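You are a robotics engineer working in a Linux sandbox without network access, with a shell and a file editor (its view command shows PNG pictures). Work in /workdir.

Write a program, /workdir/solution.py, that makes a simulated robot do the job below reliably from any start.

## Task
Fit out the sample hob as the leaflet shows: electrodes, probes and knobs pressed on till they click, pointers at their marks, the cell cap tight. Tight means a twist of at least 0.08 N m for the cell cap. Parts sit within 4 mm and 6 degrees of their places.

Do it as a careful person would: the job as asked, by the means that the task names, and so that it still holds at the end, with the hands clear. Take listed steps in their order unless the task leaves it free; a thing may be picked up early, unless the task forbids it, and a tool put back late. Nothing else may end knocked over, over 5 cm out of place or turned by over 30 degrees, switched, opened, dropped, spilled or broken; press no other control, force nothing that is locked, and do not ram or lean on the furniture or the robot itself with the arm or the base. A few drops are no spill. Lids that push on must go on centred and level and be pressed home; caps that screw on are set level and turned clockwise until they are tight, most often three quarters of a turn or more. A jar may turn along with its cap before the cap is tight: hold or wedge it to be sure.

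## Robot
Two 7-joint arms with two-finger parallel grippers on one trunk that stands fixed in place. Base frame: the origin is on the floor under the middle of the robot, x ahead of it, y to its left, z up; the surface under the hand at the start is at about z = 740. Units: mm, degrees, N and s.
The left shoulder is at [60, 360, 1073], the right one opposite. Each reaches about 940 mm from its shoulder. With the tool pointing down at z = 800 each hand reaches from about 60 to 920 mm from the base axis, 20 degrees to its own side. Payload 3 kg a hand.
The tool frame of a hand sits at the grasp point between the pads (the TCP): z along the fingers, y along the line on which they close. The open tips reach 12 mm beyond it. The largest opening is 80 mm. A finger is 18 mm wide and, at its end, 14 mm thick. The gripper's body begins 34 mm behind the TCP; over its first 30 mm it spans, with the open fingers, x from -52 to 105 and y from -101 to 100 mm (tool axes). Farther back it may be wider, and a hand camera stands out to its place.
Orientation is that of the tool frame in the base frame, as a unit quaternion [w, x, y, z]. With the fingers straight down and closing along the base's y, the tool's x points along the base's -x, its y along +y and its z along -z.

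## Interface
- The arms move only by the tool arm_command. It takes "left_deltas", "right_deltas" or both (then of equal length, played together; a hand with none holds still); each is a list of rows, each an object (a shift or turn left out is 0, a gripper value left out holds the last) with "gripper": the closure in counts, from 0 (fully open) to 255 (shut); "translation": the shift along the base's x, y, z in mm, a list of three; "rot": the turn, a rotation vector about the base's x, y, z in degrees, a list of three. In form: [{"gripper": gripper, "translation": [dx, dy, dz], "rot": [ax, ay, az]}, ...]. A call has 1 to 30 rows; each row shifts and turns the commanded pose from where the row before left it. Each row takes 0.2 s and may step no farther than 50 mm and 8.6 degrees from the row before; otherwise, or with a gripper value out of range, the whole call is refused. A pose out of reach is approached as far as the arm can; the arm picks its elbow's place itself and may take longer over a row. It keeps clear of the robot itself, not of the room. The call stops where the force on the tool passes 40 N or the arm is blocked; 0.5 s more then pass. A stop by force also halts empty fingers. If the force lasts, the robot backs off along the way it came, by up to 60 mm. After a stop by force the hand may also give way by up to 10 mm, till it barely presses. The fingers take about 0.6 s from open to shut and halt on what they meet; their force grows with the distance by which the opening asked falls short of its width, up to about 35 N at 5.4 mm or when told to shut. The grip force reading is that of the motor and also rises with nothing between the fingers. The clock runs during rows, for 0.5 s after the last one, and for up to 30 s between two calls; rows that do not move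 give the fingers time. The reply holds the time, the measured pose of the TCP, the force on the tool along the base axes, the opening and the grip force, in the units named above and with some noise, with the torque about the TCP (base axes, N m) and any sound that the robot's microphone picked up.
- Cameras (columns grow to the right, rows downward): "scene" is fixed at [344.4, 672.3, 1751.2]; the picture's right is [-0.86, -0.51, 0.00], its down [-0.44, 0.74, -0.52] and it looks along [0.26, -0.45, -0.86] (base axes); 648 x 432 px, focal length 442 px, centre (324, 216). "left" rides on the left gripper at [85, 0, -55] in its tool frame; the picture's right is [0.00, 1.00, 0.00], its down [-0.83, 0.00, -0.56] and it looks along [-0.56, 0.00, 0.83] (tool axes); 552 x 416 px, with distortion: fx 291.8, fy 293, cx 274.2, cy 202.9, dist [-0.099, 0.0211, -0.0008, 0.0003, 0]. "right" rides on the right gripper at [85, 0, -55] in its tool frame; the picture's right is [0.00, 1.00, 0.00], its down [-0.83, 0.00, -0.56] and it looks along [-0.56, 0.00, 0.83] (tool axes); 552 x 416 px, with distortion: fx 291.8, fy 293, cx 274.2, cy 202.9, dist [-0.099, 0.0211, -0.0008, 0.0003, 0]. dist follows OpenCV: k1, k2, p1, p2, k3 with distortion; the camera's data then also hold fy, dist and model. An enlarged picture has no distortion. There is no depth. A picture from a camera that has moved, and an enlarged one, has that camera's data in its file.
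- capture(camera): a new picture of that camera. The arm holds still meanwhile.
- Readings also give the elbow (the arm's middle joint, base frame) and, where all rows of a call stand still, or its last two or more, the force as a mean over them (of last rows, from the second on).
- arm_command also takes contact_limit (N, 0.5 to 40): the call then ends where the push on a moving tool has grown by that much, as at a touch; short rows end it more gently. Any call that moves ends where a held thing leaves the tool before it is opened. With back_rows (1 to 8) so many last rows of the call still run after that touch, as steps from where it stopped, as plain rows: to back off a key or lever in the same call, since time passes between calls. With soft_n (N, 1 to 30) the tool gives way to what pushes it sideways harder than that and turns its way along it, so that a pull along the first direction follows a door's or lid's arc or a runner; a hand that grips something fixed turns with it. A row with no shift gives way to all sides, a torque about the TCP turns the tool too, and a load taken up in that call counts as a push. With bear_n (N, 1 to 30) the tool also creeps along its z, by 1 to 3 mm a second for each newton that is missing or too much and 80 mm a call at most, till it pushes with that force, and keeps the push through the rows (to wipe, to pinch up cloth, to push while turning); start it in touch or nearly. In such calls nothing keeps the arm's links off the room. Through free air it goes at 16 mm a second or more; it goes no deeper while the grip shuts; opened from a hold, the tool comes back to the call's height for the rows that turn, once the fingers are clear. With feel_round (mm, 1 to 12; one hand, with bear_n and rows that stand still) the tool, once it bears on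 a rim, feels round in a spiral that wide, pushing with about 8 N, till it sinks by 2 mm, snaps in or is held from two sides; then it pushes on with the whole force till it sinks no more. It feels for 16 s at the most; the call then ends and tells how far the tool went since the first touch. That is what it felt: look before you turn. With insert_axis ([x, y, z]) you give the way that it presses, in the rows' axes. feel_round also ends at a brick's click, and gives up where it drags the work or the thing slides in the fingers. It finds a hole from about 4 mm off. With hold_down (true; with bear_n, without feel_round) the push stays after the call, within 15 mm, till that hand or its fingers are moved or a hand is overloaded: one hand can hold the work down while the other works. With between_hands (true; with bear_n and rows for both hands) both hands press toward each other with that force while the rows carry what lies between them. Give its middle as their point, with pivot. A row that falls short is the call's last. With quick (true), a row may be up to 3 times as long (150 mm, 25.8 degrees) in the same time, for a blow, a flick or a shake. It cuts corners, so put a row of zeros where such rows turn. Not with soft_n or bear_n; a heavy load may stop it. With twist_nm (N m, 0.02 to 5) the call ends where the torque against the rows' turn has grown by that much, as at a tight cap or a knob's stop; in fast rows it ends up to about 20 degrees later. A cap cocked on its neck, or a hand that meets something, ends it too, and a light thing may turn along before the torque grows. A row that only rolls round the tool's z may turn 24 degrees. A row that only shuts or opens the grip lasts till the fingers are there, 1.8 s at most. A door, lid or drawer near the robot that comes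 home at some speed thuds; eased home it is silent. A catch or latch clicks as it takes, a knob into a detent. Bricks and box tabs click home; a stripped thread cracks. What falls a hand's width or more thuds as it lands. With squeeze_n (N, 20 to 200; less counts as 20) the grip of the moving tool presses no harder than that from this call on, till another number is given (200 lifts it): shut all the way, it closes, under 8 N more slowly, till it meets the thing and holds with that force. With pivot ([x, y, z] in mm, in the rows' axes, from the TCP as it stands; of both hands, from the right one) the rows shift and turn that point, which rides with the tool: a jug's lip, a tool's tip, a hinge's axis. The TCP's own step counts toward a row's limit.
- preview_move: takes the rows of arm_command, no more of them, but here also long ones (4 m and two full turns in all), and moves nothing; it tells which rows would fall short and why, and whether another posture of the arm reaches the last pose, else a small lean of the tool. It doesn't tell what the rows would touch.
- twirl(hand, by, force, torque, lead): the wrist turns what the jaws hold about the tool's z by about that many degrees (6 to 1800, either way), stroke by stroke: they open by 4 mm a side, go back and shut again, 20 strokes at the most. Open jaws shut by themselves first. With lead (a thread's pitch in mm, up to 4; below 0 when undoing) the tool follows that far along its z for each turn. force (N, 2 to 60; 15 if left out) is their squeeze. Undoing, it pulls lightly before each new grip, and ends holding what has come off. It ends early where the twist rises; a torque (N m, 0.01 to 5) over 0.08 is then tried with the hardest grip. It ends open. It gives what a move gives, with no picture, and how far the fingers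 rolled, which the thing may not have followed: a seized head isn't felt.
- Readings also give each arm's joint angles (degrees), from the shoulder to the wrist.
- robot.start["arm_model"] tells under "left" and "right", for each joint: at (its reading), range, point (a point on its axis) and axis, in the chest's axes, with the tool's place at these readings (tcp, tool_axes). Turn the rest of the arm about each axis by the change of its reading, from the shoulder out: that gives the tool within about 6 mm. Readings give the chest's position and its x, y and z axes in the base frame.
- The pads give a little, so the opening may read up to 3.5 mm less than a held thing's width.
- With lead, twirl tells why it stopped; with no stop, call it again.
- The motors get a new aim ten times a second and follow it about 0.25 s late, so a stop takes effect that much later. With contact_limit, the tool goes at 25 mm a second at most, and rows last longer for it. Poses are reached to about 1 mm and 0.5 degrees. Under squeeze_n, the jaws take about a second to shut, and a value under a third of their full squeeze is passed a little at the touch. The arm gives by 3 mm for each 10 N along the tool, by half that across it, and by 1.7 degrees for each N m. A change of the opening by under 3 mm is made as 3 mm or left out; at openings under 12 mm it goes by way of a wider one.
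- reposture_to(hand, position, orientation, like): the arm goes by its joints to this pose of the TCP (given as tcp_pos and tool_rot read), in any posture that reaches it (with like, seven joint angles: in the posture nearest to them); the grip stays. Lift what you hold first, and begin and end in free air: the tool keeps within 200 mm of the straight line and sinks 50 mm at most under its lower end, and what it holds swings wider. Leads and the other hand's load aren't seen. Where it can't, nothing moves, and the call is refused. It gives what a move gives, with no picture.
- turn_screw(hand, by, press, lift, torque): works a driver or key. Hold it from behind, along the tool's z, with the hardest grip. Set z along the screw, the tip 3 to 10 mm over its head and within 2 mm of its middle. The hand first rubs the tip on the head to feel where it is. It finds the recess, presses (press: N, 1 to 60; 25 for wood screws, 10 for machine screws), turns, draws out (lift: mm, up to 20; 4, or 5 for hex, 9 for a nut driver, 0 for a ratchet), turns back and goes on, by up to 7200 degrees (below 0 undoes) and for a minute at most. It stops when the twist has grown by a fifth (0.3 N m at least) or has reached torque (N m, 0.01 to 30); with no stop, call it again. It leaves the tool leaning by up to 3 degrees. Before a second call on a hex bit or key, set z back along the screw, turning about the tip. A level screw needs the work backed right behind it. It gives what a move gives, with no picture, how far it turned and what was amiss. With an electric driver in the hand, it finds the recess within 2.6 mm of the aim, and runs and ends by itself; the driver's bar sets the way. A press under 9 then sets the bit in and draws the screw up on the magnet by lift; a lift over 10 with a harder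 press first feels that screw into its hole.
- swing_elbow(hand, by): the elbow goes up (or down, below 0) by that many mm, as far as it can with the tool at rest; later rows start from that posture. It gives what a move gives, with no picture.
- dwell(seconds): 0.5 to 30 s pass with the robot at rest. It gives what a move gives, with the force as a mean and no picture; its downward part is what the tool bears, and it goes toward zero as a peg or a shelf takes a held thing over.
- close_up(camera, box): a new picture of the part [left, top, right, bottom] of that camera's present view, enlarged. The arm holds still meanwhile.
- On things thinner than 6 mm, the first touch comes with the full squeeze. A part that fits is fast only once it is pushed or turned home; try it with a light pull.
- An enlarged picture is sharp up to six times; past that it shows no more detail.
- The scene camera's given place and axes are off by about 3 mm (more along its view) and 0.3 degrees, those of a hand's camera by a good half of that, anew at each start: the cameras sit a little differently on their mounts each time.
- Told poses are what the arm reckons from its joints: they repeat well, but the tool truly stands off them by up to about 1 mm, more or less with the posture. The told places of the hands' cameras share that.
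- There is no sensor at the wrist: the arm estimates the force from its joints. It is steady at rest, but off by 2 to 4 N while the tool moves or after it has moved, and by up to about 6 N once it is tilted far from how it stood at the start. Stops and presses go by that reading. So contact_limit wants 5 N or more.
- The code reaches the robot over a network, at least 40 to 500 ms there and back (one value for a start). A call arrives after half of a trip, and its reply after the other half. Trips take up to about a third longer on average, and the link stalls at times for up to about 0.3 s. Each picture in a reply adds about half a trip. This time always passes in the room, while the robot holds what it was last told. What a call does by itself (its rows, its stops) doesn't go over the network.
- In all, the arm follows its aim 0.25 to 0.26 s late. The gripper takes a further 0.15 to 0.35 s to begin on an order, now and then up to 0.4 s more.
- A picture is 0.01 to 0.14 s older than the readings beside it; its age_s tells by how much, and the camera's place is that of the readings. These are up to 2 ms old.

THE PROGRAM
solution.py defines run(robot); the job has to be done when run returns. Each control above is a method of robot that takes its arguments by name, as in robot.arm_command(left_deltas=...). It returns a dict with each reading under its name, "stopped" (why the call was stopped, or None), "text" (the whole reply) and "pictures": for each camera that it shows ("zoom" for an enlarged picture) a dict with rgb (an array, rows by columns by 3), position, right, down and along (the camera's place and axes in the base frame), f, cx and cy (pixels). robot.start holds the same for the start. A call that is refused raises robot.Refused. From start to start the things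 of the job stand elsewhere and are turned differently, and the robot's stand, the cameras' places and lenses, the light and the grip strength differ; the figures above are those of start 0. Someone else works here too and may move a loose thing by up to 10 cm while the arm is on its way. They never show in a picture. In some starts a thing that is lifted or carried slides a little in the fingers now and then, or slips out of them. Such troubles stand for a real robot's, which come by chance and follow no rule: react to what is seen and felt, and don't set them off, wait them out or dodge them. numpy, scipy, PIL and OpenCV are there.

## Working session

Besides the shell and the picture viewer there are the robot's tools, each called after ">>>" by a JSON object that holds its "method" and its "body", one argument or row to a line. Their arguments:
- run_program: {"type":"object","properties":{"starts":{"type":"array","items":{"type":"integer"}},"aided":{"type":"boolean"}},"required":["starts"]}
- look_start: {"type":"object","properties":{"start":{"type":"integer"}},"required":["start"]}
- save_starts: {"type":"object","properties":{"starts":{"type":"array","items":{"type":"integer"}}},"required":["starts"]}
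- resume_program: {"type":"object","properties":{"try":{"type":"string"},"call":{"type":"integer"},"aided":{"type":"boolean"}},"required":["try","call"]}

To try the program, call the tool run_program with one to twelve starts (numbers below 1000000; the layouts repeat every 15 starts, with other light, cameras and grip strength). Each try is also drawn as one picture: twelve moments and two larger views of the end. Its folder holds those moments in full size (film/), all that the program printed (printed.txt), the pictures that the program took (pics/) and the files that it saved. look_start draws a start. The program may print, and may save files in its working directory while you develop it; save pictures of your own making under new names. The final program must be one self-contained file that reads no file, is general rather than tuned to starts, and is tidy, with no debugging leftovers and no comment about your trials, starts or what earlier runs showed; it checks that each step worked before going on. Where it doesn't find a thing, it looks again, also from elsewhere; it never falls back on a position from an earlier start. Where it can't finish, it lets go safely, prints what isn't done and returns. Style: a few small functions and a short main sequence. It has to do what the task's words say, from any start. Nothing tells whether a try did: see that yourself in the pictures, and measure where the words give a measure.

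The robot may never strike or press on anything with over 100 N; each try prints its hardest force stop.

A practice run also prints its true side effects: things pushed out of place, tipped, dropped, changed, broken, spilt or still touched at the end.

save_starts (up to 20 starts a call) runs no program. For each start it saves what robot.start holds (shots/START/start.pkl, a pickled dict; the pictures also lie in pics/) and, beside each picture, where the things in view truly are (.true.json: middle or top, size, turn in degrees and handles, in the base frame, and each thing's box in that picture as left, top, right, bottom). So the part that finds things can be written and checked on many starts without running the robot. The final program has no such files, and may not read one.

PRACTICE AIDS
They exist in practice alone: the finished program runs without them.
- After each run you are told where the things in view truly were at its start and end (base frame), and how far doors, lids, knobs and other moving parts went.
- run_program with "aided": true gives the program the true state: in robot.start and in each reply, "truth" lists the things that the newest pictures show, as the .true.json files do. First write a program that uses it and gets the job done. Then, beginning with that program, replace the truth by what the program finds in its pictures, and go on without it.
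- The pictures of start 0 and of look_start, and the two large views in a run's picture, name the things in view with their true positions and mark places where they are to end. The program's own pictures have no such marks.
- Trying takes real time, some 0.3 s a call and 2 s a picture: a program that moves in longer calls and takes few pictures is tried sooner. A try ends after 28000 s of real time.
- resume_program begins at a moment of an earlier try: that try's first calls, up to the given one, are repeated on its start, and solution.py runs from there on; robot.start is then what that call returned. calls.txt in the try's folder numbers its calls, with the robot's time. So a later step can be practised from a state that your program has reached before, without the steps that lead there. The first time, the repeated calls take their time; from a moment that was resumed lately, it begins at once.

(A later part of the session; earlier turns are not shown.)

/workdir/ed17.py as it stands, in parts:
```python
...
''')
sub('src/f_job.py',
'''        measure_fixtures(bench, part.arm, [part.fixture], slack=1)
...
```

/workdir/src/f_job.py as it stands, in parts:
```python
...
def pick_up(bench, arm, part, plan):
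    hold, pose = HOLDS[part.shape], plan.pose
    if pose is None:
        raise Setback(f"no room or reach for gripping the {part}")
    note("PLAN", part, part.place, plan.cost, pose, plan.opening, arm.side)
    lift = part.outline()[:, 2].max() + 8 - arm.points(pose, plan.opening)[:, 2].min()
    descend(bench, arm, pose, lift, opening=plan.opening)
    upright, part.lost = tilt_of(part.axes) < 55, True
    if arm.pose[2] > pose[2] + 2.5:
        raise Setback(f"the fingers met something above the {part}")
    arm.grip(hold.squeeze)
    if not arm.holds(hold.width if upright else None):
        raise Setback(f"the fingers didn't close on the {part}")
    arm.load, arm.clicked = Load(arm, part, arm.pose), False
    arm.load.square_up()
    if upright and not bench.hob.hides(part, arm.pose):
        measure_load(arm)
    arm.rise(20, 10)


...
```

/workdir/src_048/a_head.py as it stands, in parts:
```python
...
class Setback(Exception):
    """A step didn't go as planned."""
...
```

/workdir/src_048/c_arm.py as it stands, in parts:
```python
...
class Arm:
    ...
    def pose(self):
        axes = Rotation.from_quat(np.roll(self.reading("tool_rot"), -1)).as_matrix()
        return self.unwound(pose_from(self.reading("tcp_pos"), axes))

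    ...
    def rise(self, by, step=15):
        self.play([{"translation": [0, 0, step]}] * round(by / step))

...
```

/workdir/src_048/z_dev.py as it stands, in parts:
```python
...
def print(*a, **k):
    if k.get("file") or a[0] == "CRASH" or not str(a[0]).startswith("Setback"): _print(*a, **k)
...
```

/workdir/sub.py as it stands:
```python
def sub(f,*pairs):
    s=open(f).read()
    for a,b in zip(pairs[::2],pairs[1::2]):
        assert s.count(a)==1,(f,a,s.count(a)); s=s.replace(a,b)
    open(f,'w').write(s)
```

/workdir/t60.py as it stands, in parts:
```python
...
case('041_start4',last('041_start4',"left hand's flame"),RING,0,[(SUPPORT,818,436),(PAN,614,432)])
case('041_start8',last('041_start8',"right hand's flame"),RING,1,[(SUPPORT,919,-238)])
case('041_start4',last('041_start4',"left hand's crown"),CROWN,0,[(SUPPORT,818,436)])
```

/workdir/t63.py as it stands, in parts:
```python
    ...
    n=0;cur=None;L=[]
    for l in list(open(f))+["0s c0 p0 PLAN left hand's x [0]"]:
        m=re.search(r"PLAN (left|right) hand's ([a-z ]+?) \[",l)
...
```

>>> {"method": "run_program", "body": {
  "starts": [194,195,196,197,198,199,200,201,202,203,204,205]
}}

```text
start 194: the program ran to its end; ended at 751 s after 377 calls; force stops 0; side effects: none; picture: runs/048_start194/film.png
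truly, at the start (base frame, mm): drip pan middle [649.0, 434.0, 747.0], turned -90.0 degrees; burner crown middle [867.0, 606.0, 753.0], turned -83.0 degrees; flame ring middle [680.0, 591.0, 746.0], turned -85.0 degrees; centre cap middle [618.0, 274.0, 748.0], turned -81.0 degrees; pan support middle [830.0, 435.0, 769.0], turned -90.0 degrees; knob seal middle [572.0, 548.0, 743.0], turned -87.0 degrees; drip pan middle [643.0, -243.0, 747.0], turned -96.0 degrees; burner crown middle [852.0, -426.0, 753.0], turned -102.0 degrees; flame ring middle [694.0, -419.0, 746.0], turned -85.0 degrees; centre cap middle [584.0, -66.0, 748.0], turned -60.0 degrees; pan support middle [820.0, -219.0, 769.0], turned -88.0 degrees; knob seal middle [584.0, -377.0, 743.0], turned -120.0 degrees; igniter cell middle [588.0, 100.0, 769.0], turned -90.0 degrees; burner electrode middle [588.0, 195.0, 767.0], turned -90.0 degrees; flame probe middle [588.0, 150.0, 767.0], turned -90.0 degrees; pointer knob middle [584.0, 323.0, 751.0], turned -91.0 degrees
truly, at the end (base frame, mm): drip pan middle [810.0, 222.0, 805.0], turned -89.0 degrees; burner crown middle [811.0, 221.0, 816.0], turned -83.0 degrees; flame ring middle [811.0, 222.0, 828.0], turned -86.0 degrees; centre cap middle [811.0, 221.0, 828.0], turned -81.0 degrees; pan support middle [810.0, 222.0, 827.0], turned -89.0 degrees; knob seal middle [685.0, 175.0, 801.0], turned 3.0 degrees; drip pan middle [810.0, -23.0, 805.0], turned -116.0 degrees; burner crown middle [811.0, -22.0, 816.0], turned -96.0 degrees; flame ring middle [811.0, -23.0, 828.0], turned -116.0 degrees; centre cap middle [810.0, -22.0, 828.0], turned -60.0 degrees; pan support middle [810.0, -23.0, 827.0], turned -90.0 degrees; knob seal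 middle [685.0, 24.0, 801.0], turned -118.0 degrees; igniter cell middle [685.0, 99.0, 797.0], turned -85.0 degrees; burner electrode middle [831.0, 222.0, 822.0], turned -90.0 degrees; flame probe middle [789.0, 222.0, 822.0], turned -49.0 degrees; pointer knob middle [685.0, 175.0, 817.0], turned -89.0 degrees
The hob is fitted out.

start 195: the program ran to its end; ended at 994 s after 464 calls; force stops 0; side effects: none; picture: runs/048_start195/film.png
truly, at the start (base frame, mm): drip pan middle [618.0, 442.0, 747.0], turned -95.0 degrees; burner crown middle [826.0, 608.0, 753.0], turned -99.0 degrees; flame ring middle [700.0, 588.0, 746.0], turned -80.0 degrees; centre cap middle [567.0, 276.0, 748.0], turned -73.0 degrees; pan support middle [821.0, 422.0, 769.0], turned -89.0 degrees; knob seal middle [577.0, 565.0, 743.0], turned -80.0 degrees; drip pan middle [619.0, -253.0, 747.0], turned -89.0 degrees; burner crown middle [820.0, -385.0, 753.0], turned -118.0 degrees; flame ring middle [687.0, -418.0, 746.0], turned -102.0 degrees; centre cap middle [583.0, -77.0, 748.0], turned -71.0 degrees; pan support middle [865.0, -225.0, 769.0], turned -86.0 degrees; knob seal middle [589.0, -390.0, 743.0], turned -106.0 degrees; igniter cell middle [588.0, 100.0, 769.0], turned -90.0 degrees; burner electrode middle [588.0, 195.0, 767.0], turned -90.0 degrees; flame probe middle [588.0, 150.0, 767.0], turned -90.0 degrees; pointer knob middle [588.0, 328.0, 751.0], turned -90.0 degrees
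truly, at the end (base frame, mm): drip pan middle [810.0, 220.0, 805.0], turned -98.0 degrees; burner crown middle [810.0, 222.0, 816.0], turned -99.0 degrees; flame ring middle [809.0, 222.0, 828.0], turned -81.0 degrees; centre cap middle [810.0, 221.0, 828.0], turned -72.0 degrees; pan support middle [809.0, 221.0, 827.0], turned -90.0 degrees; knob seal middle [685.0, 175.0, 801.0], turned -88.0 degrees; drip pan middle [809.0, -22.0, 805.0], turned -108.0 degrees; burner crown middle [811.0, -22.0, 816.0], turned -98.0 degrees; flame ring middle [810.0, -23.0, 828.0], turned -126.0 degrees; centre cap middle [810.0, -22.0, 828.0], turned -72.0 degrees; pan support middle [809.0, -22.0, 827.0], turned -90.0 degrees; knob seal middle [685.0, 25.0, 801.0], turned -82.0 degrees; igniter cell middle [686.0, 99.0, 797.0], turned -66.0 degrees; burner electrode middle [832.0, 222.0, 822.0], turned -90.0 degrees; flame probe middle [789.0, 222.0, 822.0], turned -51.0 degrees; pointer knob middle [685.0, 175.0, 817.0], turned -90.0 degrees
The hob is fitted out.

start 196: the program ran to its end; ended at 1157 s after 499 calls; force stops 0; side effects: none; picture: runs/048_start196/film.png
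truly, at the start (base frame, mm): drip pan middle [632.0, 446.0, 747.0], turned -93.0 degrees; burner crown middle [844.0, 590.0, 753.0], turned -70.0 degrees; flame ring middle [707.0, 625.0, 746.0], turned -88.0 degrees; centre cap middle [576.0, 262.0, 748.0], turned -59.0 degrees; pan support middle [830.0, 435.0, 769.0], turned -90.0 degrees; knob seal middle [610.0, 593.0, 743.0], turned -99.0 degrees; drip pan middle [679.0, -258.0, 747.0], turned -89.0 degrees; burner crown middle [846.0, -405.0, 753.0], turned -54.0 degrees; flame ring middle [688.0, -402.0, 746.0], turned -81.0 degrees; centre cap middle [568.0, -64.0, 748.0], turned -69.0 degrees; pan support middle [858.0, -228.0, 769.0], turned -100.0 degrees; knob seal middle [593.0, -411.0, 743.0], turned -96.0 degrees; igniter cell middle [588.0, 100.0, 769.0], turned -90.0 degrees; burner electrode middle [588.0, 195.0, 767.0], turned -90.0 degrees; flame probe middle [588.0, 150.0, 767.0], turned -90.0 degrees; pointer knob middle [569.0, 327.0, 751.0], turned -99.0 degrees
truly, at the end (base frame, mm): drip pan middle [810.0, 224.0, 805.0], turned -89.0 degrees; burner crown middle [810.0, 222.0, 816.0], turned -70.0 degrees; flame ring middle [810.0, 223.0, 828.0], turned -66.0 degrees; centre cap middle [810.0, 222.0, 828.0], turned -59.0 degrees; pan support middle [810.0, 224.0, 827.0], turned -90.0 degrees; knob seal middle [685.0, 175.0, 801.0], turned 7.0 degrees; drip pan middle [809.0, -23.0, 805.0], turned -86.0 degrees; burner crown middle [811.0, -22.0, 816.0], turned -54.0 degrees; flame ring middle [810.0, -23.0, 828.0], turned -107.0 degrees; centre cap middle [810.0, -22.0, 828.0], turned -75.0 degrees; pan support middle [809.0, -24.0, 827.0], turned -90.0 degrees; igniter cell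 middle [684.0, 100.0, 797.0], turned -65.0 degrees; burner electrode middle [832.0, 222.0, 822.0], turned -90.0 degrees; flame probe middle [789.0, 222.0, 822.0], turned -50.0 degrees; pointer knob middle [685.0, 175.0, 817.0], turned -90.0 degrees; burner electrode middle [832.0, -22.0, 822.0], turned -85.0 degrees
The hob is fitted out.

start 197: the program ran to its end; ended at 852 s after 433 calls; force stops 0; side effects: none; picture: runs/048_start197/film.png
truly, at the start (base frame, mm): drip pan middle [641.0, 436.0, 747.0], turned -86.0 degrees; burner crown middle [865.0, 623.0, 753.0], turned -120.0 degrees; flame ring middle [702.0, 585.0, 746.0], turned -76.0 degrees; centre cap middle [597.0, 275.0, 748.0], turned -122.0 degrees; pan support middle [830.0, 422.0, 769.0], turned -88.0 degrees; knob seal middle [568.0, 552.0, 743.0], turned -82.0 degrees; drip pan middle [648.0, -247.0, 747.0], turned -81.0 degrees; burner crown middle [872.0, -410.0, 753.0], turned -103.0 degrees; flame ring middle [708.0, -410.0, 746.0], turned -92.0 degrees; centre cap middle [561.0, -73.0, 748.0], turned -69.0 degrees; pan support middle [844.0, -233.0, 769.0], turned -96.0 degrees; knob seal middle [597.0, -373.0, 743.0], turned -53.0 degrees; igniter cell middle [588.0, 100.0, 769.0], turned -90.0 degrees; burner electrode middle [588.0, 195.0, 767.0], turned -90.0 degrees; flame probe middle [588.0, 150.0, 767.0], turned -90.0 degrees; pointer knob middle [588.0, 328.0, 751.0], turned -90.0 degrees
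truly, at the end (base frame, mm): drip pan middle [811.0, 223.0, 805.0], turned -84.0 degrees; burner crown middle [810.0, 221.0, 816.0], turned -120.0 degrees; flame ring middle [811.0, 221.0, 828.0], turned -77.0 degrees; centre cap middle [810.0, 222.0, 828.0], turned -122.0 degrees; pan support middle [810.0, 222.0, 827.0], turned -89.0 degrees; knob seal middle [685.0, 175.0, 801.0], turned 23.0 degrees; drip pan middle [809.0, -23.0, 805.0], turned -99.0 degrees; burner crown middle [810.0, -22.0, 816.0], turned -83.0 degrees; flame ring middle [810.0, -23.0, 828.0], turned -122.0 degrees; centre cap middle [811.0, -22.0, 828.0], turned -49.0 degrees; pan support middle [809.0, -24.0, 827.0], turned -90.0 degrees; knob seal middle [686.0, 26.0, 801.0], turned -24.0 degrees; igniter cell middle [685.0, 99.0, 797.0], turned -60.0 degrees; burner electrode middle [832.0, 222.0, 822.0], turned -90.0 degrees; flame probe middle [789.0, 222.0, 822.0], turned -50.0 degrees; pointer knob middle [685.0, 175.0, 817.0], turned -89.0 degrees
The hob is fitted out.

start 198: the program ran to its end; ended at 759 s after 376 calls; force stops 0; side effects: none; picture: runs/048_start198/film.png
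truly, at the start (base frame, mm): drip pan middle [623.0, 443.0, 747.0], turned -100.0 degrees; burner crown middle [902.0, 621.0, 753.0], turned -60.0 degrees; flame ring middle [689.0, 623.0, 746.0], turned -82.0 degrees; centre cap middle [599.0, 277.0, 748.0], turned -100.0 degrees; pan support middle [821.0, 427.0, 769.0], turned -89.0 degrees; knob seal middle [569.0, 588.0, 743.0], turned -78.0 degrees; drip pan middle [624.0, -245.0, 747.0], turned -100.0 degrees; burner crown middle [874.0, -424.0, 753.0], turned -78.0 degrees; flame ring middle [704.0, -410.0, 746.0], turned -109.0 degrees; centre cap middle [602.0, -60.0, 748.0], turned -72.0 degrees; pan support middle [845.0, -232.0, 769.0], turned -91.0 degrees; knob seal middle [587.0, -375.0, 743.0], turned -54.0 degrees; igniter cell middle [588.0, 100.0, 769.0], turned -90.0 degrees; burner electrode middle [588.0, 195.0, 767.0], turned -90.0 degrees; flame probe middle [588.0, 150.0, 767.0], turned -90.0 degrees; pointer knob middle [595.0, 328.0, 751.0], turned -90.0 degrees
truly, at the end (base frame, mm): drip pan middle [809.0, 223.0, 805.0], turned -101.0 degrees; burner crown middle [811.0, 222.0, 816.0], turned -60.0 degrees; flame ring middle [812.0, 223.0, 828.0], turned -97.0 degrees; centre cap middle [810.0, 223.0, 828.0], turned -99.0 degrees; pan support middle [811.0, 222.0, 827.0], turned -90.0 degrees; knob seal middle [685.0, 175.0, 801.0], turned 13.0 degrees; drip pan middle [809.0, -23.0, 805.0], turned -121.0 degrees; burner crown middle [811.0, -21.0, 816.0], turned -68.0 degrees; flame ring middle [811.0, -22.0, 828.0], turned -139.0 degrees; centre cap middle [810.0, -22.0, 828.0], turned -77.0 degrees; pan support middle [810.0, -22.0, 827.0], turned -90.0 degrees; knob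 seal middle [685.0, 24.0, 801.0], turned -55.0 degrees; igniter cell middle [686.0, 100.0, 797.0], turned -40.0 degrees; burner electrode middle [832.0, 222.0, 822.0], turned -90.0 degrees; flame probe middle [789.0, 222.0, 822.0], turned -48.0 degrees; pointer knob middle [685.0, 175.0, 817.0], turned -91.0 degrees
The hob is fitted out.

start 199: the program ran to its end; ended at 738 s after 371 calls; force stops 0; side effects: none; picture: runs/048_start199/film.png
truly, at the start (base frame, mm): drip pan middle [614.0, 432.0, 747.0], turned -92.0 degrees; burner crown middle [862.0, 616.0, 753.0], turned -66.0 degrees; flame ring middle [702.0, 589.0, 746.0], turned -99.0 degrees; centre cap middle [562.0, 260.0, 748.0], turned -69.0 degrees; pan support middle [818.0, 436.0, 769.0], turned -92.0 degrees; knob seal middle [593.0, 611.0, 743.0], turned -121.0 degrees; drip pan middle [651.0, -248.0, 747.0], turned -98.0 degrees; burner crown middle [832.0, -393.0, 753.0], turned -83.0 degrees; flame ring middle [706.0, -417.0, 746.0], turned -79.0 degrees; centre cap middle [564.0, -59.0, 748.0], turned -82.0 degrees; pan support middle [846.0, -237.0, 769.0], turned -84.0 degrees; knob seal middle [586.0, -409.0, 743.0], turned -84.0 degrees; igniter cell middle [588.0, 100.0, 769.0], turned -90.0 degrees; burner electrode middle [588.0, 195.0, 767.0], turned -90.0 degrees; flame probe middle [588.0, 150.0, 767.0], turned -90.0 degrees; pointer knob middle [593.0, 316.0, 751.0], turned -99.0 degrees
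truly, at the end (base frame, mm): drip pan middle [810.0, 222.0, 805.0], turned -93.0 degrees; burner crown middle [810.0, 221.0, 816.0], turned -66.0 degrees; flame ring middle [810.0, 220.0, 828.0], turned -99.0 degrees; centre cap middle [810.0, 221.0, 828.0], turned -69.0 degrees; pan support middle [810.0, 221.0, 827.0], turned -90.0 degrees; knob seal middle [685.0, 174.0, 801.0], turned -140.0 degrees; drip pan middle [810.0, -23.0, 805.0], turned -116.0 degrees; burner crown middle [811.0, -22.0, 816.0], turned -77.0 degrees; flame ring middle [811.0, -23.0, 828.0], turned -104.0 degrees; centre cap middle [811.0, -22.0, 828.0], turned -82.0 degrees; pan support middle [811.0, -23.0, 827.0], turned -90.0 degrees; knob seal middle [685.0, 24.0, 801.0], turned -83.0 degrees; igniter cell middle [684.0, 99.0, 797.0], turned -96.0 degrees; burner electrode middle [832.0, 222.0, 822.0], turned -90.0 degrees; flame probe middle [789.0, 222.0, 822.0], turned -50.0 degrees; pointer knob middle [685.0, 175.0, 817.0], turned -89.0 degrees
The hob is fitted out.

start 200: the program ran to its end; ended at 1143 s after 483 calls; force stops 0; side effects: none; picture: runs/048_start200/film.png
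truly, at the start (base frame, mm): drip pan middle [634.0, 437.0, 747.0], turned -90.0 degrees; burner crown middle [827.0, 621.0, 753.0], turned -100.0 degrees; flame ring middle [688.0, 600.0, 746.0], turned -108.0 degrees; centre cap middle [555.0, 258.0, 748.0], turned -78.0 degrees; pan support middle [830.0, 435.0, 769.0], turned -90.0 degrees; knob seal middle [587.0, 560.0, 743.0], turned -107.0 degrees; drip pan middle [628.0, -234.0, 747.0], turned -88.0 degrees; burner crown middle [890.0, -400.0, 753.0], turned -82.0 degrees; flame ring middle [711.0, -429.0, 746.0], turned -95.0 degrees; centre cap middle [586.0, -66.0, 748.0], turned -91.0 degrees; pan support middle [826.0, -225.0, 769.0], turned -97.0 degrees; knob seal middle [592.0, -397.0, 743.0], turned -88.0 degrees; igniter cell middle [588.0, 100.0, 769.0], turned -90.0 degrees; burner electrode middle [588.0, 195.0, 767.0], turned -90.0 degrees; flame probe middle [588.0, 150.0, 767.0], turned -90.0 degrees; pointer knob middle [611.0, 305.0, 751.0], turned -99.0 degrees
truly, at the end (base frame, mm): drip pan middle [809.0, 221.0, 805.0], turned -91.0 degrees; burner crown middle [810.0, 221.0, 816.0], turned -101.0 degrees; flame ring middle [810.0, 223.0, 828.0], turned -108.0 degrees; centre cap middle [810.0, 221.0, 828.0], turned -77.0 degrees; pan support middle [809.0, 221.0, 827.0], turned -89.0 degrees; knob seal middle [685.0, 175.0, 801.0], turned -112.0 degrees; drip pan middle [810.0, -22.0, 805.0], turned -104.0 degrees; burner crown middle [810.0, -22.0, 816.0], turned -81.0 degrees; flame ring middle [810.0, -23.0, 828.0], turned -115.0 degrees; centre cap middle [810.0, -22.0, 828.0], turned -95.0 degrees; pan support middle [811.0, -23.0, 827.0], turned -90.0 degrees; igniter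 cell middle [685.0, 100.0, 797.0], turned -73.0 degrees; burner electrode middle [832.0, 222.0, 822.0], turned -90.0 degrees; flame probe middle [789.0, 222.0, 822.0], turned -50.0 degrees; pointer knob middle [685.0, 175.0, 817.0], turned -89.0 degrees; cell cap middle [685.0, 100.0, 814.0], turned 85.0 degrees
The hob is fitted out.

start 201: the program ran to its end; ended at 1112 s after 497 calls; force stops 0; side effects: none; picture: runs/048_start201/film.png
truly, at the start (base frame, mm): drip pan middle [635.0, 454.0, 747.0], turned -88.0 degrees; burner crown middle [833.0, 626.0, 753.0], turned -124.0 degrees; flame ring middle [713.0, 629.0, 746.0], turned -91.0 degrees; centre cap middle [612.0, 277.0, 748.0], turned -80.0 degrees; pan support middle [826.0, 432.0, 769.0], turned -92.0 degrees; knob seal middle [616.0, 587.0, 743.0], turned -64.0 degrees; drip pan middle [677.0, -243.0, 747.0], turned -99.0 degrees; burner crown middle [835.0, -402.0, 753.0], turned -83.0 degrees; flame ring middle [706.0, -406.0, 746.0], turned -77.0 degrees; centre cap middle [559.0, -76.0, 748.0], turned -84.0 degrees; pan support middle [863.0, -246.0, 769.0], turned -94.0 degrees; knob seal middle [592.0, -391.0, 743.0], turned -70.0 degrees; igniter cell middle [588.0, 100.0, 769.0], turned -90.0 degrees; burner electrode middle [588.0, 195.0, 767.0], turned -90.0 degrees; flame probe middle [588.0, 150.0, 767.0], turned -90.0 degrees; pointer knob middle [608.0, 343.0, 751.0], turned -69.0 degrees
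truly, at the end (base frame, mm): drip pan middle [810.0, 223.0, 805.0], turned -82.0 degrees; burner crown middle [810.0, 223.0, 816.0], turned -124.0 degrees; flame ring middle [810.0, 223.0, 828.0], turned -91.0 degrees; centre cap middle [811.0, 222.0, 828.0], turned -80.0 degrees; pan support middle [811.0, 223.0, 827.0], turned -90.0 degrees; knob seal middle [685.0, 176.0, 801.0], turned 41.0 degrees; drip pan middle [810.0, -22.0, 805.0], turned -121.0 degrees; burner crown middle [810.0, -22.0, 816.0], turned -73.0 degrees; flame ring middle [810.0, -23.0, 828.0], turned -101.0 degrees; centre cap middle [810.0, -22.0, 828.0], turned -74.0 degrees; pan support middle [810.0, -22.0, 827.0], turned -90.0 degrees; knob seal middle [685.0, 25.0, 801.0], turned -112.0 degrees; igniter cell middle [686.0, 101.0, 797.0], turned -62.0 degrees; burner electrode middle [832.0, 222.0, 822.0], turned -90.0 degrees; flame probe middle [789.0, 222.0, 822.0], turned -50.0 degrees; pointer knob middle [685.0, 175.0, 817.0], turned -90.0 degrees
The hob is fitted out.

start 202: the program ran to its end; ended at 935 s after 430 calls; force stops 0; side effects: none; picture: runs/048_start202/film.png
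truly, at the start (base frame, mm): drip pan middle [615.0, 436.0, 747.0], turned -90.0 degrees; burner crown middle [850.0, 614.0, 753.0], turned -57.0 degrees; flame ring middle [707.0, 597.0, 746.0], turned -91.0 degrees; centre cap middle [608.0, 265.0, 748.0], turned -61.0 degrees; pan support middle [817.0, 440.0, 769.0], turned -89.0 degrees; knob seal middle [562.0, 569.0, 743.0], turned -95.0 degrees; drip pan middle [653.0, -255.0, 747.0], turned -87.0 degrees; burner crown middle [917.0, -399.0, 753.0], turned -64.0 degrees; flame ring middle [700.0, -421.0, 746.0], turned -104.0 degrees; centre cap middle [575.0, -76.0, 748.0], turned -99.0 degrees; pan support middle [835.0, -232.0, 769.0], turned -92.0 degrees; knob seal middle [582.0, -401.0, 743.0], turned -78.0 degrees; igniter cell middle [588.0, 100.0, 769.0], turned -90.0 degrees; burner electrode middle [588.0, 195.0, 767.0], turned -90.0 degrees; flame probe middle [588.0, 150.0, 767.0], turned -90.0 degrees; pointer knob middle [603.0, 325.0, 751.0], turned -79.0 degrees
truly, at the end (base frame, mm): drip pan middle [810.0, 222.0, 805.0], turned -90.0 degrees; burner crown middle [810.0, 222.0, 816.0], turned -57.0 degrees; flame ring middle [810.0, 221.0, 828.0], turned -92.0 degrees; centre cap middle [810.0, 221.0, 828.0], turned -63.0 degrees; pan support middle [811.0, 222.0, 827.0], turned -90.0 degrees; knob seal middle [685.0, 176.0, 801.0], turned 10.0 degrees; drip pan middle [810.0, -23.0, 805.0], turned -102.0 degrees; burner crown middle [810.0, -23.0, 816.0], turned -64.0 degrees; flame ring middle [811.0, -24.0, 828.0], turned -130.0 degrees; centre cap middle [811.0, -22.0, 828.0], turned -89.0 degrees; pan support middle [811.0, -24.0, 827.0], turned -90.0 degrees; igniter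 cell middle [686.0, 100.0, 797.0], turned -55.0 degrees; burner electrode middle [832.0, 222.0, 822.0], turned -90.0 degrees; flame probe middle [789.0, 222.0, 822.0], turned -50.0 degrees; pointer knob middle [685.0, 175.0, 817.0], turned -90.0 degrees; cell cap middle [685.0, 100.0, 814.0], turned 86.0 degrees
The hob is fitted out.

start 203: the program ran to its end; ended at 885 s after 414 calls; force stops 0; side effects: none; picture: runs/048_start203/film.png
truly, at the start (base frame, mm): drip pan middle [638.0, 447.0, 747.0], turned -99.0 degrees; burner crown middle [846.0, 604.0, 753.0], turned -104.0 degrees; flame ring middle [693.0, 596.0, 746.0], turned -98.0 degrees; centre cap middle [566.0, 258.0, 748.0], turned -89.0 degrees; pan support middle [827.0, 435.0, 769.0], turned -91.0 degrees; knob seal middle [573.0, 608.0, 743.0], turned -89.0 degrees; drip pan middle [627.0, -235.0, 747.0], turned -90.0 degrees; burner crown middle [868.0, -407.0, 753.0], turned -112.0 degrees; flame ring middle [690.0, -371.0, 746.0], turned -93.0 degrees; centre cap middle [596.0, -61.0, 748.0], turned -92.0 degrees; pan support middle [918.0, -238.0, 769.0], turned -88.0 degrees; knob seal middle [593.0, -363.0, 743.0], turned -98.0 degrees; igniter cell middle [588.0, 100.0, 769.0], turned -90.0 degrees; burner electrode middle [588.0, 195.0, 767.0], turned -90.0 degrees; flame probe middle [588.0, 150.0, 767.0], turned -90.0 degrees; pointer knob middle [578.0, 329.0, 751.0], turned -105.0 degrees
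truly, at the end (base frame, mm): drip pan middle [810.0, 223.0, 805.0], turned -94.0 degrees; burner crown middle [810.0, 222.0, 816.0], turned -104.0 degrees; flame ring middle [810.0, 221.0, 828.0], turned -99.0 degrees; centre cap middle [810.0, 222.0, 828.0], turned -89.0 degrees; pan support middle [811.0, 223.0, 827.0], turned -90.0 degrees; knob seal middle [685.0, 175.0, 801.0], turned 22.0 degrees; drip pan middle [809.0, -22.0, 805.0], turned -106.0 degrees; burner crown middle [810.0, -22.0, 816.0], turned -92.0 degrees; flame ring middle [810.0, -22.0, 828.0], turned -115.0 degrees; centre cap middle [810.0, -22.0, 828.0], turned -97.0 degrees; pan support middle [810.0, -22.0, 827.0], turned -90.0 degrees; knob seal middle [685.0, 25.0, 801.0], turned -124.0 degrees; igniter cell middle [684.0, 100.0, 797.0], turned -66.0 degrees; burner electrode middle [832.0, 222.0, 822.0], turned 94.0 degrees; flame probe middle [789.0, 222.0, 822.0], turned -53.0 degrees; pointer knob middle [685.0, 175.0, 817.0], turned -90.0 degrees
The hob is fitted out.

start 204: the program ran to its end; ended at 962 s after 437 calls; force stops 1, the hardest at 40 N; side effects: none; picture: runs/048_start204/film.png
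truly, at the start (base frame, mm): drip pan middle [621.0, 454.0, 747.0], turned -95.0 degrees; burner crown middle [861.0, 562.0, 753.0], turned -89.0 degrees; flame ring middle [694.0, 610.0, 746.0], turned -84.0 degrees; centre cap middle [568.0, 275.0, 748.0], turned -86.0 degrees; pan support middle [831.0, 424.0, 769.0], turned -90.0 degrees; knob seal middle [578.0, 580.0, 743.0], turned -89.0 degrees; drip pan middle [634.0, -249.0, 747.0], turned -77.0 degrees; burner crown middle [842.0, -409.0, 753.0], turned -64.0 degrees; flame ring middle [701.0, -419.0, 746.0], turned -79.0 degrees; centre cap middle [610.0, -59.0, 748.0], turned -71.0 degrees; pan support middle [861.0, -242.0, 769.0], turned -87.0 degrees; knob seal middle [595.0, -371.0, 743.0], turned -90.0 degrees; igniter cell middle [588.0, 100.0, 769.0], turned -90.0 degrees; burner electrode middle [588.0, 195.0, 767.0], turned -90.0 degrees; flame probe middle [588.0, 150.0, 767.0], turned -90.0 degrees; pointer knob middle [607.0, 332.0, 751.0], turned -87.0 degrees
truly, at the end (base frame, mm): drip pan middle [810.0, 223.0, 805.0], turned -93.0 degrees; burner crown middle [811.0, 222.0, 816.0], turned -88.0 degrees; flame ring middle [812.0, 221.0, 828.0], turned 145.0 degrees; centre cap middle [810.0, 222.0, 828.0], turned -86.0 degrees; pan support middle [811.0, 222.0, 827.0], turned -89.0 degrees; knob seal middle [686.0, 175.0, 801.0], turned -88.0 degrees; drip pan middle [810.0, -23.0, 805.0], turned -94.0 degrees; burner crown middle [810.0, -21.0, 816.0], turned -59.0 degrees; flame ring middle [809.0, -21.0, 828.0], turned -99.0 degrees; centre cap middle [810.0, -22.0, 828.0], turned -70.0 degrees; pan support middle [811.0, -23.0, 827.0], turned -90.0 degrees; igniter cell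 middle [685.0, 99.0, 797.0], turned -66.0 degrees; burner electrode middle [832.0, 222.0, 822.0], turned 125.0 degrees; flame probe middle [789.0, 222.0, 822.0], turned -56.0 degrees; pointer knob middle [685.0, 175.0, 817.0], turned -90.0 degrees; burner electrode middle [832.0, -22.0, 822.0], turned -85.0 degrees
The hob is fitted out.

start 205: the program ran to its end; ended at 897 s after 456 calls; force stops 0; side effects: none; picture: runs/048_start205/film.png
truly, at the start (base frame, mm): drip pan middle [642.0, 450.0, 747.0], turned -87.0 degrees; burner crown middle [854.0, 636.0, 753.0], turned -79.0 degrees; flame ring middle [703.0, 594.0, 746.0], turned -101.0 degrees; centre cap middle [614.0, 261.0, 748.0], turned -87.0 degrees; pan support middle [834.0, 416.0, 769.0], turned -91.0 degrees; knob seal middle [613.0, 571.0, 743.0], turned -87.0 degrees; drip pan middle [678.0, -241.0, 747.0], turned -87.0 degrees; burner crown middle [884.0, -429.0, 753.0], turned -76.0 degrees; flame ring middle [690.0, -384.0, 746.0], turned -97.0 degrees; centre cap middle [561.0, -58.0, 748.0], turned -118.0 degrees; pan support middle [859.0, -239.0, 769.0], turned -80.0 degrees; knob seal middle [587.0, -418.0, 743.0], turned -96.0 degrees; igniter cell middle [588.0, 100.0, 769.0], turned -90.0 degrees; burner electrode middle [588.0, 195.0, 767.0], turned -90.0 degrees; flame probe middle [588.0, 150.0, 767.0], turned -90.0 degrees; pointer knob middle [554.0, 299.0, 751.0], turned -90.0 degrees
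truly, at the end (base frame, mm): drip pan middle [809.0, 222.0, 805.0], turned -81.0 degrees; burner crown middle [810.0, 223.0, 816.0], turned -80.0 degrees; flame ring middle [811.0, 224.0, 828.0], turned -102.0 degrees; centre cap middle [811.0, 222.0, 828.0], turned -87.0 degrees; pan support middle [809.0, 222.0, 827.0], turned -90.0 degrees; knob seal middle [685.0, 175.0, 801.0], turned 39.0 degrees; drip pan middle [810.0, -22.0, 805.0], turned -90.0 degrees; burner crown middle [810.0, -23.0, 816.0], turned -76.0 degrees; flame ring middle [810.0, -23.0, 828.0], turned -123.0 degrees; centre cap middle [810.0, -22.0, 828.0], turned -118.0 degrees; pan support middle [812.0, -23.0, 827.0], turned -90.0 degrees; igniter cell middle [686.0, 100.0, 797.0], turned -65.0 degrees; burner electrode middle [831.0, 222.0, 822.0], turned -90.0 degrees; flame probe middle [789.0, 222.0, 822.0], turned -49.0 degrees; pointer knob middle [685.0, 175.0, 817.0], turned -90.0 degrees; burner electrode middle [832.0, -22.0, 822.0], turned -80.0 degrees
The hob is fitted out.
```

```bash
cd /workdir; sq() { sed -E "s/left hand's /l./g; s/right hand's /r./g; s/  +/ /g; s/\[ /[/g; s/ \]/]/g; s/^[0-9]+s //" | cut -c1-130; }; for s in $(seq 194 205); do echo "== $s snaps $(grep -c snap runs/048_start$s/log.txt) thud $(grep -c thud runs/048_start$s/log.txt) cap: $(grep 'DOWN.*cell cap' runs/048_start$s/log.txt | awk '{printf "%s ", $9}')"; grep -E "SETBACK" runs/048_start$s/log.txt | sq; done
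```

```text
== 194 snaps 6 thud 0 cap: 5.01 5.25 5.28 0.78 
== 195 snaps 6 thud 0 cap: 4.75 0.85 
c131 p29 SETBACK r.centre cap the fingers met something above the r.centre cap
== 196 snaps 6 thud 0 cap: 4.21 0.32 
c123 p27 SETBACK r.drip pan stopped in row 4 (right hand): the held thing left the tool; the commanded pose is now the measured on
c279 p75 SETBACK l.flame ring the fingers met something above the l.flame ring
== 197 snaps 6 thud 0 cap: 0.29 
c261 p64 SETBACK r.pan support the r.pan support isn't where it was
== 198 snaps 6 thud 0 cap: 0.22 
== 199 snaps 6 thud 0 cap: -0.21 
== 200 snaps 6 thud 0 cap: 0.2 
c148 p30 SETBACK l.drip pan the fingers didn't close on the l.drip pan
c216 p52 SETBACK l.crown stopped in row 1 (left hand): the held thing left the tool; the commanded pose is now the measured one
== 201 snaps 6 thud 0 cap: 4.07 0.63 
c142 p31 SETBACK l.drip pan stopped in row 4 (left hand): the held thing left the tool; the commanded pose is now the measured one
c320 p84 SETBACK l.cell stopped in row 1 (left hand): the held thing left the tool; the commanded pose is now the measured one
c417 p109 SETBACK r.knob seal the fingers didn't close on the r.knob seal
== 202 snaps 6 thud 0 cap: 0.3 
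c220 p52 SETBACK l.flame ring the l.flame ring isn't where it was
== 203 snaps 6 thud 0 cap: 0.69 
c252 p60 SETBACK r.pan support the r.pan support doesn't go in
== 204 snaps 6 thud 0 cap: 0.4 
c225 p53 SETBACK l.flame ring the fingers met something above the l.flame ring
== 205 snaps 6 thud 0 cap: 0.56 
c148 p33 SETBACK l.drip pan the fingers didn't close on the l.drip pan
```

```bash
cd /workdir; sq() { sed -E "s/left hand's /l./g; s/right hand's /r./g; s/  +/ /g; s/\[ /[/g; s/ \]/]/g; s/^[0-9]+s //" | cut -c1-170; }; grep -n -B8 -A8 "limit at" runs/048_start204/log.txt | cut -d- -f2- | sq; echo; grep -E "r.*pan support" <(sq < runs/048_start203/log.txt) | grep "r.pan support"; grep -E "r.drip pan" <(sq < runs/048_start203/log.txt)
```

```text
c207 p49 PLAN r.flame ring [701.8 -419.2 740.] 23.43 [691.6 -457.3 757.8 165. 0. 0.] 23 right
c211 p50 HELD r.flame ring [0.3 -0.2 0.1] [0. -0. -0.] 0.89 open 12.0 32.9
c214 p51 HELD r.flame ring [0.2 0.3 0.4] [-0.3 -0.1 -0.] 0.89 open 12.0 32.9
c216 p51 DOWN r.flame ring 1.68 entry 14.0 [-0.4 0.5 1.7 0.3 0.3 -0.2] [1.1 0.2 -1.8]
c220 p52 SEAT r.flame ring [-0.3 0.6 -0.] 0.68 [-0.2 0.4 0.4] 0.17 0.69 0
c223 p53 LOC l.flame ring [-0.4 0.7 0.] 0.93
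c223 p53 PLAN l.flame ring [694.1 610.5 740.] 11.75 [728.3 590.7 757.8 -120. 0. 0.] 23 left
c225 p53 SETBACK l.flame ring the fingers met something above the l.flame ring
86:442s c227 p53 ! stopped in row 1 (left hand): the force on the tool passed its limit at 40 N (the readings are from after the stop); the commanded pose is now the meas
c235 p55 FIXT crown [0.4 -0.1 0.] [0.5 -0.5 0.] 0.76 0.81
c241 p58 EXAM l.flame ring [694.1 610.5 746.4] [682. 620.6 740.7] 0.72 0.0
c247 p61 EXAM l.flame ring [760. 608. 746.] [760.1 609. 739.9] 0.04 0.92
c249 p62 LOC l.flame ring [0. -0.2 0.] 0.92
c249 p62 PLAN l.flame ring [760.2 608.7 739.6] 11.0 [779.9 642.9 757.4 -30. 0. 0.] 23 left
c253 p63 HELD l.flame ring [-1.1 0.9 -0.8] [-0.1 0.1 -0.] 0.88 open 10.4 32.8
c256 p64 HELD l.flame ring [0.6 -0.1 0.7] [-0.3 0. -0.] 0.89 open 10.4 32.9
c258 p64 DOWN l.flame ring 2.21 entry 14.0 [0.7 -0.5 2.2 -0. -0.1 0.1] [-1.2 0.3 -2.3]

c245 p58 LOC r.pan support [1.7 1.9 0.] 0.83
c245 p58 PLAN r.pan support [917.7 -238.1 740.] 16.61 [876.5 -200.1 799.3 137.3 22.1 -20.3] 26 right
c249 p59 HELD r.pan support [0.3 -0.1 0.3] [-0.3 -0.2 -0.1] 0.95 open 5.5 33.0
c252 p60 HELD r.pan support [-14. 0.1 3.1] [0.3 -9.7 0.2] 0.93 open 5.5 32.9
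c252 p60 SETBACK r.pan support the r.pan support doesn't go in
c257 p60 ASIDE r.pan support [780. -280. 739.4] 9.38 -> 0 0.25 [730.6 -251.3 800.3 150.2 34.8 -19.9]
c267 p63 LOC r.pan support [0.6 1.2 0.] 0.88
c267 p63 PLAN r.pan support [780.6 -278.8 739.4] 0.26 [753.5 -325.5 795.9 59.9 0. 0.] 26 right
c271 p64 HELD r.pan support [0.2 -0. -0.3] [-0. -0.2 -0.] 0.74 open 5.5 33.0
c274 p65 HELD r.pan support [0.1 0.1 -0.2] [0. -0.2 0.] 0.73 open 5.5 32.3
c276 p65 DOWN r.pan support 1.35 entry 45.0 [0.3 0.2 1.4 0.1 0.1 0.2] [-1.2 -1.1 -2.1]
c280 p66 SEAT r.pan support [1.4 1.2 0.] 0.53 [1.2 1. 0.4] 0.43 0.58 0
c106 p22 LOC r.drip pan [0.6 0.6 0.] 0.78
c106 p22 PLAN r.drip pan [627.3 -235.3 740.] 3.25 [627.3 -303.9 757. 180. 0. 0.] 19 right
c110 p23 HELD r.drip pan [0.7 0.3 1.] [0.1 -0.1 0.] 0.75 open 4.1 32.8
c113 p24 HELD r.drip pan [0.3 0.4 0.6] [-1. -0.2 -0.] 0.71 open 4.1 32.6
c115 p24 DOWN r.drip pan 0.48 entry 45.0 [0.1 -0. 0.5 0.2 -0. -0.] [-1.3 -2. -0.7]
c119 p25 SEAT r.drip pan [-0.4 0.1 0.] 0.65 [-0.4 0.1 0.] 0.23 0.66 0
```

```bash
cd /workdir; awk '$1>=222 && $1<=231' runs/048_start204/moves.txt | cut -c1-150; python - <<'E'
import re
t=open('/workdir/runs/048_start204/calls.txt').read().split('\n')
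print([l for l in t if re.match(r'22[4-9] ',l)])
E
for f in $(grep -l "met something above" runs/04*/log.txt runs/03[5-9]*/log.txt); do c=$(grep -m1 "met something above" $f | awk '{print substr($2,2)}'); echo "$f $(grep -m1 'met something above' $f | sed 's/.*above the//')"; awk -v c=$c '$1>=c && $1<=c+2' $(dirname $f)/moves.txt | sed -E 's/  +/ /g' | cut -c1-90; done | head -70
```

```text
222 435 arm_com left 7  [727.9 590.4 833.3] [-1.3  0.3 -0.9] 78.3 0.0 [ -17   44   -2   88    2   47 -140] 
224 438 arm_com left 3  [728.6 591.2 773.4] [-0.5  0.1  0.2] 23.1 0.0 [ -18   51   -2   86    2   43 -140] 
225 439 arm_com left 2 6 [728.1 591.2 765. ] [-0.5 -0.3 -0.8] 23.1 0.0 [ -18   52   -1   86    2   42 -140] STOP
226 440 arm_com left 3  [728.3 590.9 765. ] [-0.4 -0.5 -0.9] 23.1 0.2 [ -18   52   -1   86    2   42 -140] 
227 442 arm_com left 1  [728.4 590.8 765.1] [-1.5 -0.6  0.3] 35.1 0.6 [ -18   52   -1   86    2   42 -140] STOP
228 443 arm_com left 3  [727.5 590.8 809.7] [-0.6  0.1 -2.3] 31.2 0.1 [ -18   47   -1   88    1   45 -140] 
229 444 arm_com right 3  [ 620.3 -360.2  979.5] [ 1.9 -1.4  0.1] 80.1 0.2 [  36   10  -37  122    8   50 -151] 
230 445 arm_com right 1  [ 620.3 -360.2  979.5] [ 1.9 -1.4 -0.1] 80.1 0.0 [  36   10  -37  122    8   50 -151] 
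231 446 arm_com right 1  [ 620.1 -360.5  994.6] [ 0.9 -1.4  0.1] 80.1 0.1 [  36    9  -37  121    7   52 -150] 
['224 437.6 s arm_command', '225 439.1 s arm_command', '226 440.4 s arm_command', '227 441.6 s arm_command', '228 442.9 s arm_command', '229 444.2 s arm_command']
runs/041_start5/log.txt  left hand's cell cap
67 183 arm_com left 5 10 [938.4 461.1 772.3] [2.2 0.6 0.8] 40.6 0.0 [ -7 83 1 43 -10 15 -1
68 185 arm_com left 3 [938.5 461.1 772.4] [2.6 0.3 0.2] 40.6 0.0 [ -7 83 1 43 -10 14 -169]
69 186 arm_com left 1 [938.5 461.1 772.4] [ 1.9 0.1 -0.2] 52.6 0.0 [ -7 83 1 43 -10 14 -16
runs/041_start9/log.txt  left hand's knob
264 832 arm_com left 6 6 [727.9 365.8 762.9] [-0.5 -0.2 3.6] 47.7 0.0 [ -4 46 4 98 -4 36 -
265 833 arm_com left 3 [728. 365.8 762.8] [-0.2 -0.2 3.7] 47.7 0.1 [ -4 46 4 98 -4 36 -104
266 834 arm_com left 1 [727.9 365.9 762.8] [-0.8 -0.5 4.4] 59.5 0.0 [ -4 46 3 98 -4 36 -10
runs/044_start176/log.txt  right hand's crown
184 328 arm_com right 2 6 [ 842.7 -395. 779.8] [0.1 0.2 1. ] 80.0 0.0 [ 3 59 -7 75 4 32 -1
185 329 arm_com left 3 [620.7 559.8 980.6] [-1.1 0.4 0.3] 78.0 0.0 [ -12 14 -8 114 2 52 -1
186 330 arm_com left 1 [620.7 559.7 980.6] [-1.1 0.4 0.3] 78.0 0.2 [ -12 14 -8 114 2 52 -1
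runs/044_start178/log.txt  right hand's knob seal
716 2612 arm_com right 4 6 [640.6 26.4 807.3] [-0.7 -1.8 -0.9] 53.0 0.1 [ 74 55 -43 98 46 
717 2613 arm_com left 3 [ 619.8 559.8 1024.7] [ 1.4 0.5 -0.6] 80.0 0.1 [ -32 11 13 112 -2 
718 2614 arm_com left 1 [ 619.8 559.8 1024.7] [ 1.3 0.6 -0.7] 80.0 0.1 [ -32 11 13 112 -2 
runs/048_start195/log.txt  right hand's centre cap
131 266 arm_com right 3 6 [582.3 -77. 765.8] [ 0.2 -0.5 1.2] 40.0 0.0 [ 5 39 18 121 -50 10
132 267 arm_com left 3 [619.8 560.5 980.5] [1.1 0.8 1. ] 19.8 0.1 [ 13 16 -35 115 12 52 -2
133 268 arm_com left 1 [619.8 560.5 980.5] [1.1 0.7 1. ] 31.9 0.0 [ 13 16 -35 115 12 52 -2
runs/048_start196/log.txt  left hand's flame ring
279 597 arm_com left 2 6 [687.7 659.3 765. ] [-1. 0. -1.] 22.7 0.0 [ -41 53 19 88 -22 43 -
280 598 arm_com left 3 [687.8 659.4 765. ] [-1.1 0.1 -0.9] 22.7 0.1 [ -41 53 19 88 -22 43 
281 600 arm_com left 1 [686.6 659.4 764.9] [-1.3 0.1 -0.8] 34.9 0.1 [ -42 52 19 89 -22 43 
runs/048_start204/log.txt  left hand's flame ring
225 439 arm_com left 2 6 [728.1 591.2 765. ] [-0.5 -0.3 -0.8] 23.1 0.0 [ -18 52 -1 86 2 42
226 440 arm_com left 3 [728.3 590.9 765. ] [-0.4 -0.5 -0.9] 23.1 0.2 [ -18 52 -1 86 2 42 -
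227 442 arm_com left 1 [728.4 590.8 765.1] [-1.5 -0.6 0.3] 35.1 0.6 [ -18 52 -1 86 2 42 -1
runs/035_start94/log.txt  right hand's pan support
266 449 arm_com right 3 6 [ 813.5 -278.5 810.2] [-1.1 -0.8 -1. ] 26.4 0.1 [ 16 58 -14 69 1
267 450 arm_com left 3 [619.5 560.3 980.4] [-0.6 -2.5 -0.9] 79.6 0.1 [ -1 14 -20 115 6 52 
268 451 arm_com left 1 [619.5 560.3 980.4] [-0.5 -2.5 -1. ] 79.6 0.2 [ -1 14 -20 115 6 52 
runs/035_start95/log.txt  left hand's drip pan
137 258 arm_com left 2 6 [600.3 496. 766.3] [-1.4 -0.7 1.9] 19.2 0.1 [ -21 33 6 124 -8 23 
138 259 arm_com left 3 [600.2 496.1 766.3] [-1.3 -0.9 2. ] 19.2 0.4 [ -21 33 6 124 -8 24 -
139 260 arm_com left 1 [600. 496.4 766.3] [-2.1 0. 0.9] 31.2 0.0 [ -21 33 6 124 -8 23 -158
runs/036_start101/log.txt  right hand's drip pan
107 228 arm_com right 2 6 [ 624.8 -317. 765.5] [ 2.1 -2.6 2.3] 19.8 0.0 [ 6 34 -1 122 1 24
108 231 arm_com left 3 [620.2 560.6 980.7] [-0.5 -0.5 -2.5] 19.8 0.0 [ -18 14 -2 115 0 52 
109 232 arm_com left 1 [620.3 560.6 980.8] [-0.4 -0.6 -2.7] 31.9 0.0 [ -18 14 -2 115 0 52 
runs/036_start104/log.txt  left hand's drip pan
135 250 arm_com left 2 6 [615.2 493.9 766.3] [-0.7 1.4 -0.5] 18.7 0.0 [ -18 34 4 120 -5 25
136 251 arm_com left 3 [615.2 493.9 766.3] [-1. 1.1 -0.6] 18.7 0.2 [ -18 34 4 120 -5 25 -1
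137 252 arm_com left 1 [615.2 493.9 766.3] [-1.1 1.4 -0.9] 30.7 0.0 [ -18 34 4 120 -5 25 -
runs/036_start107/log.txt  right hand's drip pan
117 234 arm_com right 2 6 [ 649.6 -315. 766. ] [-1.4 -0.5 -0.3] 19.0 0.0 [ 15 37 -10 116 1
118 235 arm_com left 3 [620.4 560.2 980. ] [-1.2 -0.8 2. ] 20.1 0.0 [ 9 16 -30 115 10 52 -
119 237 arm_com left 1 [620.4 560.1 980.1] [-1.3 -0.9 2.1] 32.0 0.0 [ 9 16 -30 115 10 52 -
runs/037_start122/log.txt  left hand's drip pan
147 269 arm_com left 2 6 [606.7 496.6 766.2] [0.6 0.3 0.5] 19.5 0.0 [ -17 34 2 122 -3 24 -
148 270 arm_com left 3 [606.9 496.3 766.2] [0.4 0.4 0.8] 19.5 0.4 [ -17 34 2 122 -2 24 -16
149 271 arm_com left 1 [606.8 496.3 766.2] [0.4 0.3 0.5] 31.5 0.1 [ -17 34 2 122 -2 24 -16
```

```bash
cd /workdir; python - <<'E'
from sub import sub
sub('src/f_job.py', """    if arm.pose[2] > pose[2] + 2.5:
        raise Setback(f"the fingers met""", """    if arm.pose[2] > pose[2] + 2.5:
        arm.rise(15)
        raise Setback(f"the fingers met""")
E
cat verify.py; python verify.py 048 0 6; cp m.png m1.png; python verify.py 048 6 12; cp m.png m2.png
```

```text
"""Montage of the seat checks that the truth list leaves out: right rods, cell cap, both knobs."""
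import sys,glob,os,json,numpy as np
from mont2 import montage
def aimed(d,target,zmin=0):
    out=[]
    for f in sorted(glob.glob(f'{d}/pics/*_zoom.json')):
        j=json.load(open(f)); q=np.array([j['right'],j['down'],j['along']])@(np.array(target)-j['position'])
        uv=q[:2]/q[2]*j['f']+[j['cx'],j['cy']]
        if q[2]>0 and np.hypot(*(uv-[276,208]))<70 and j['f']>zmin: out.append(f[:-4]+'png')
    return out
fs=[]
for d in sorted(glob.glob(f'runs/{sys.argv[1]}_start*'))[int(sys.argv[2]):int(sys.argv[3])]:
    for t in ((810,-22,827),(810,222,827),(685,100,814),(685,25,817),(685,175,817)):
        c=aimed(d,t); fs.append(c[-1] if c else d+'/pics/000_scene.png')
montage(fs,5,.46)
```

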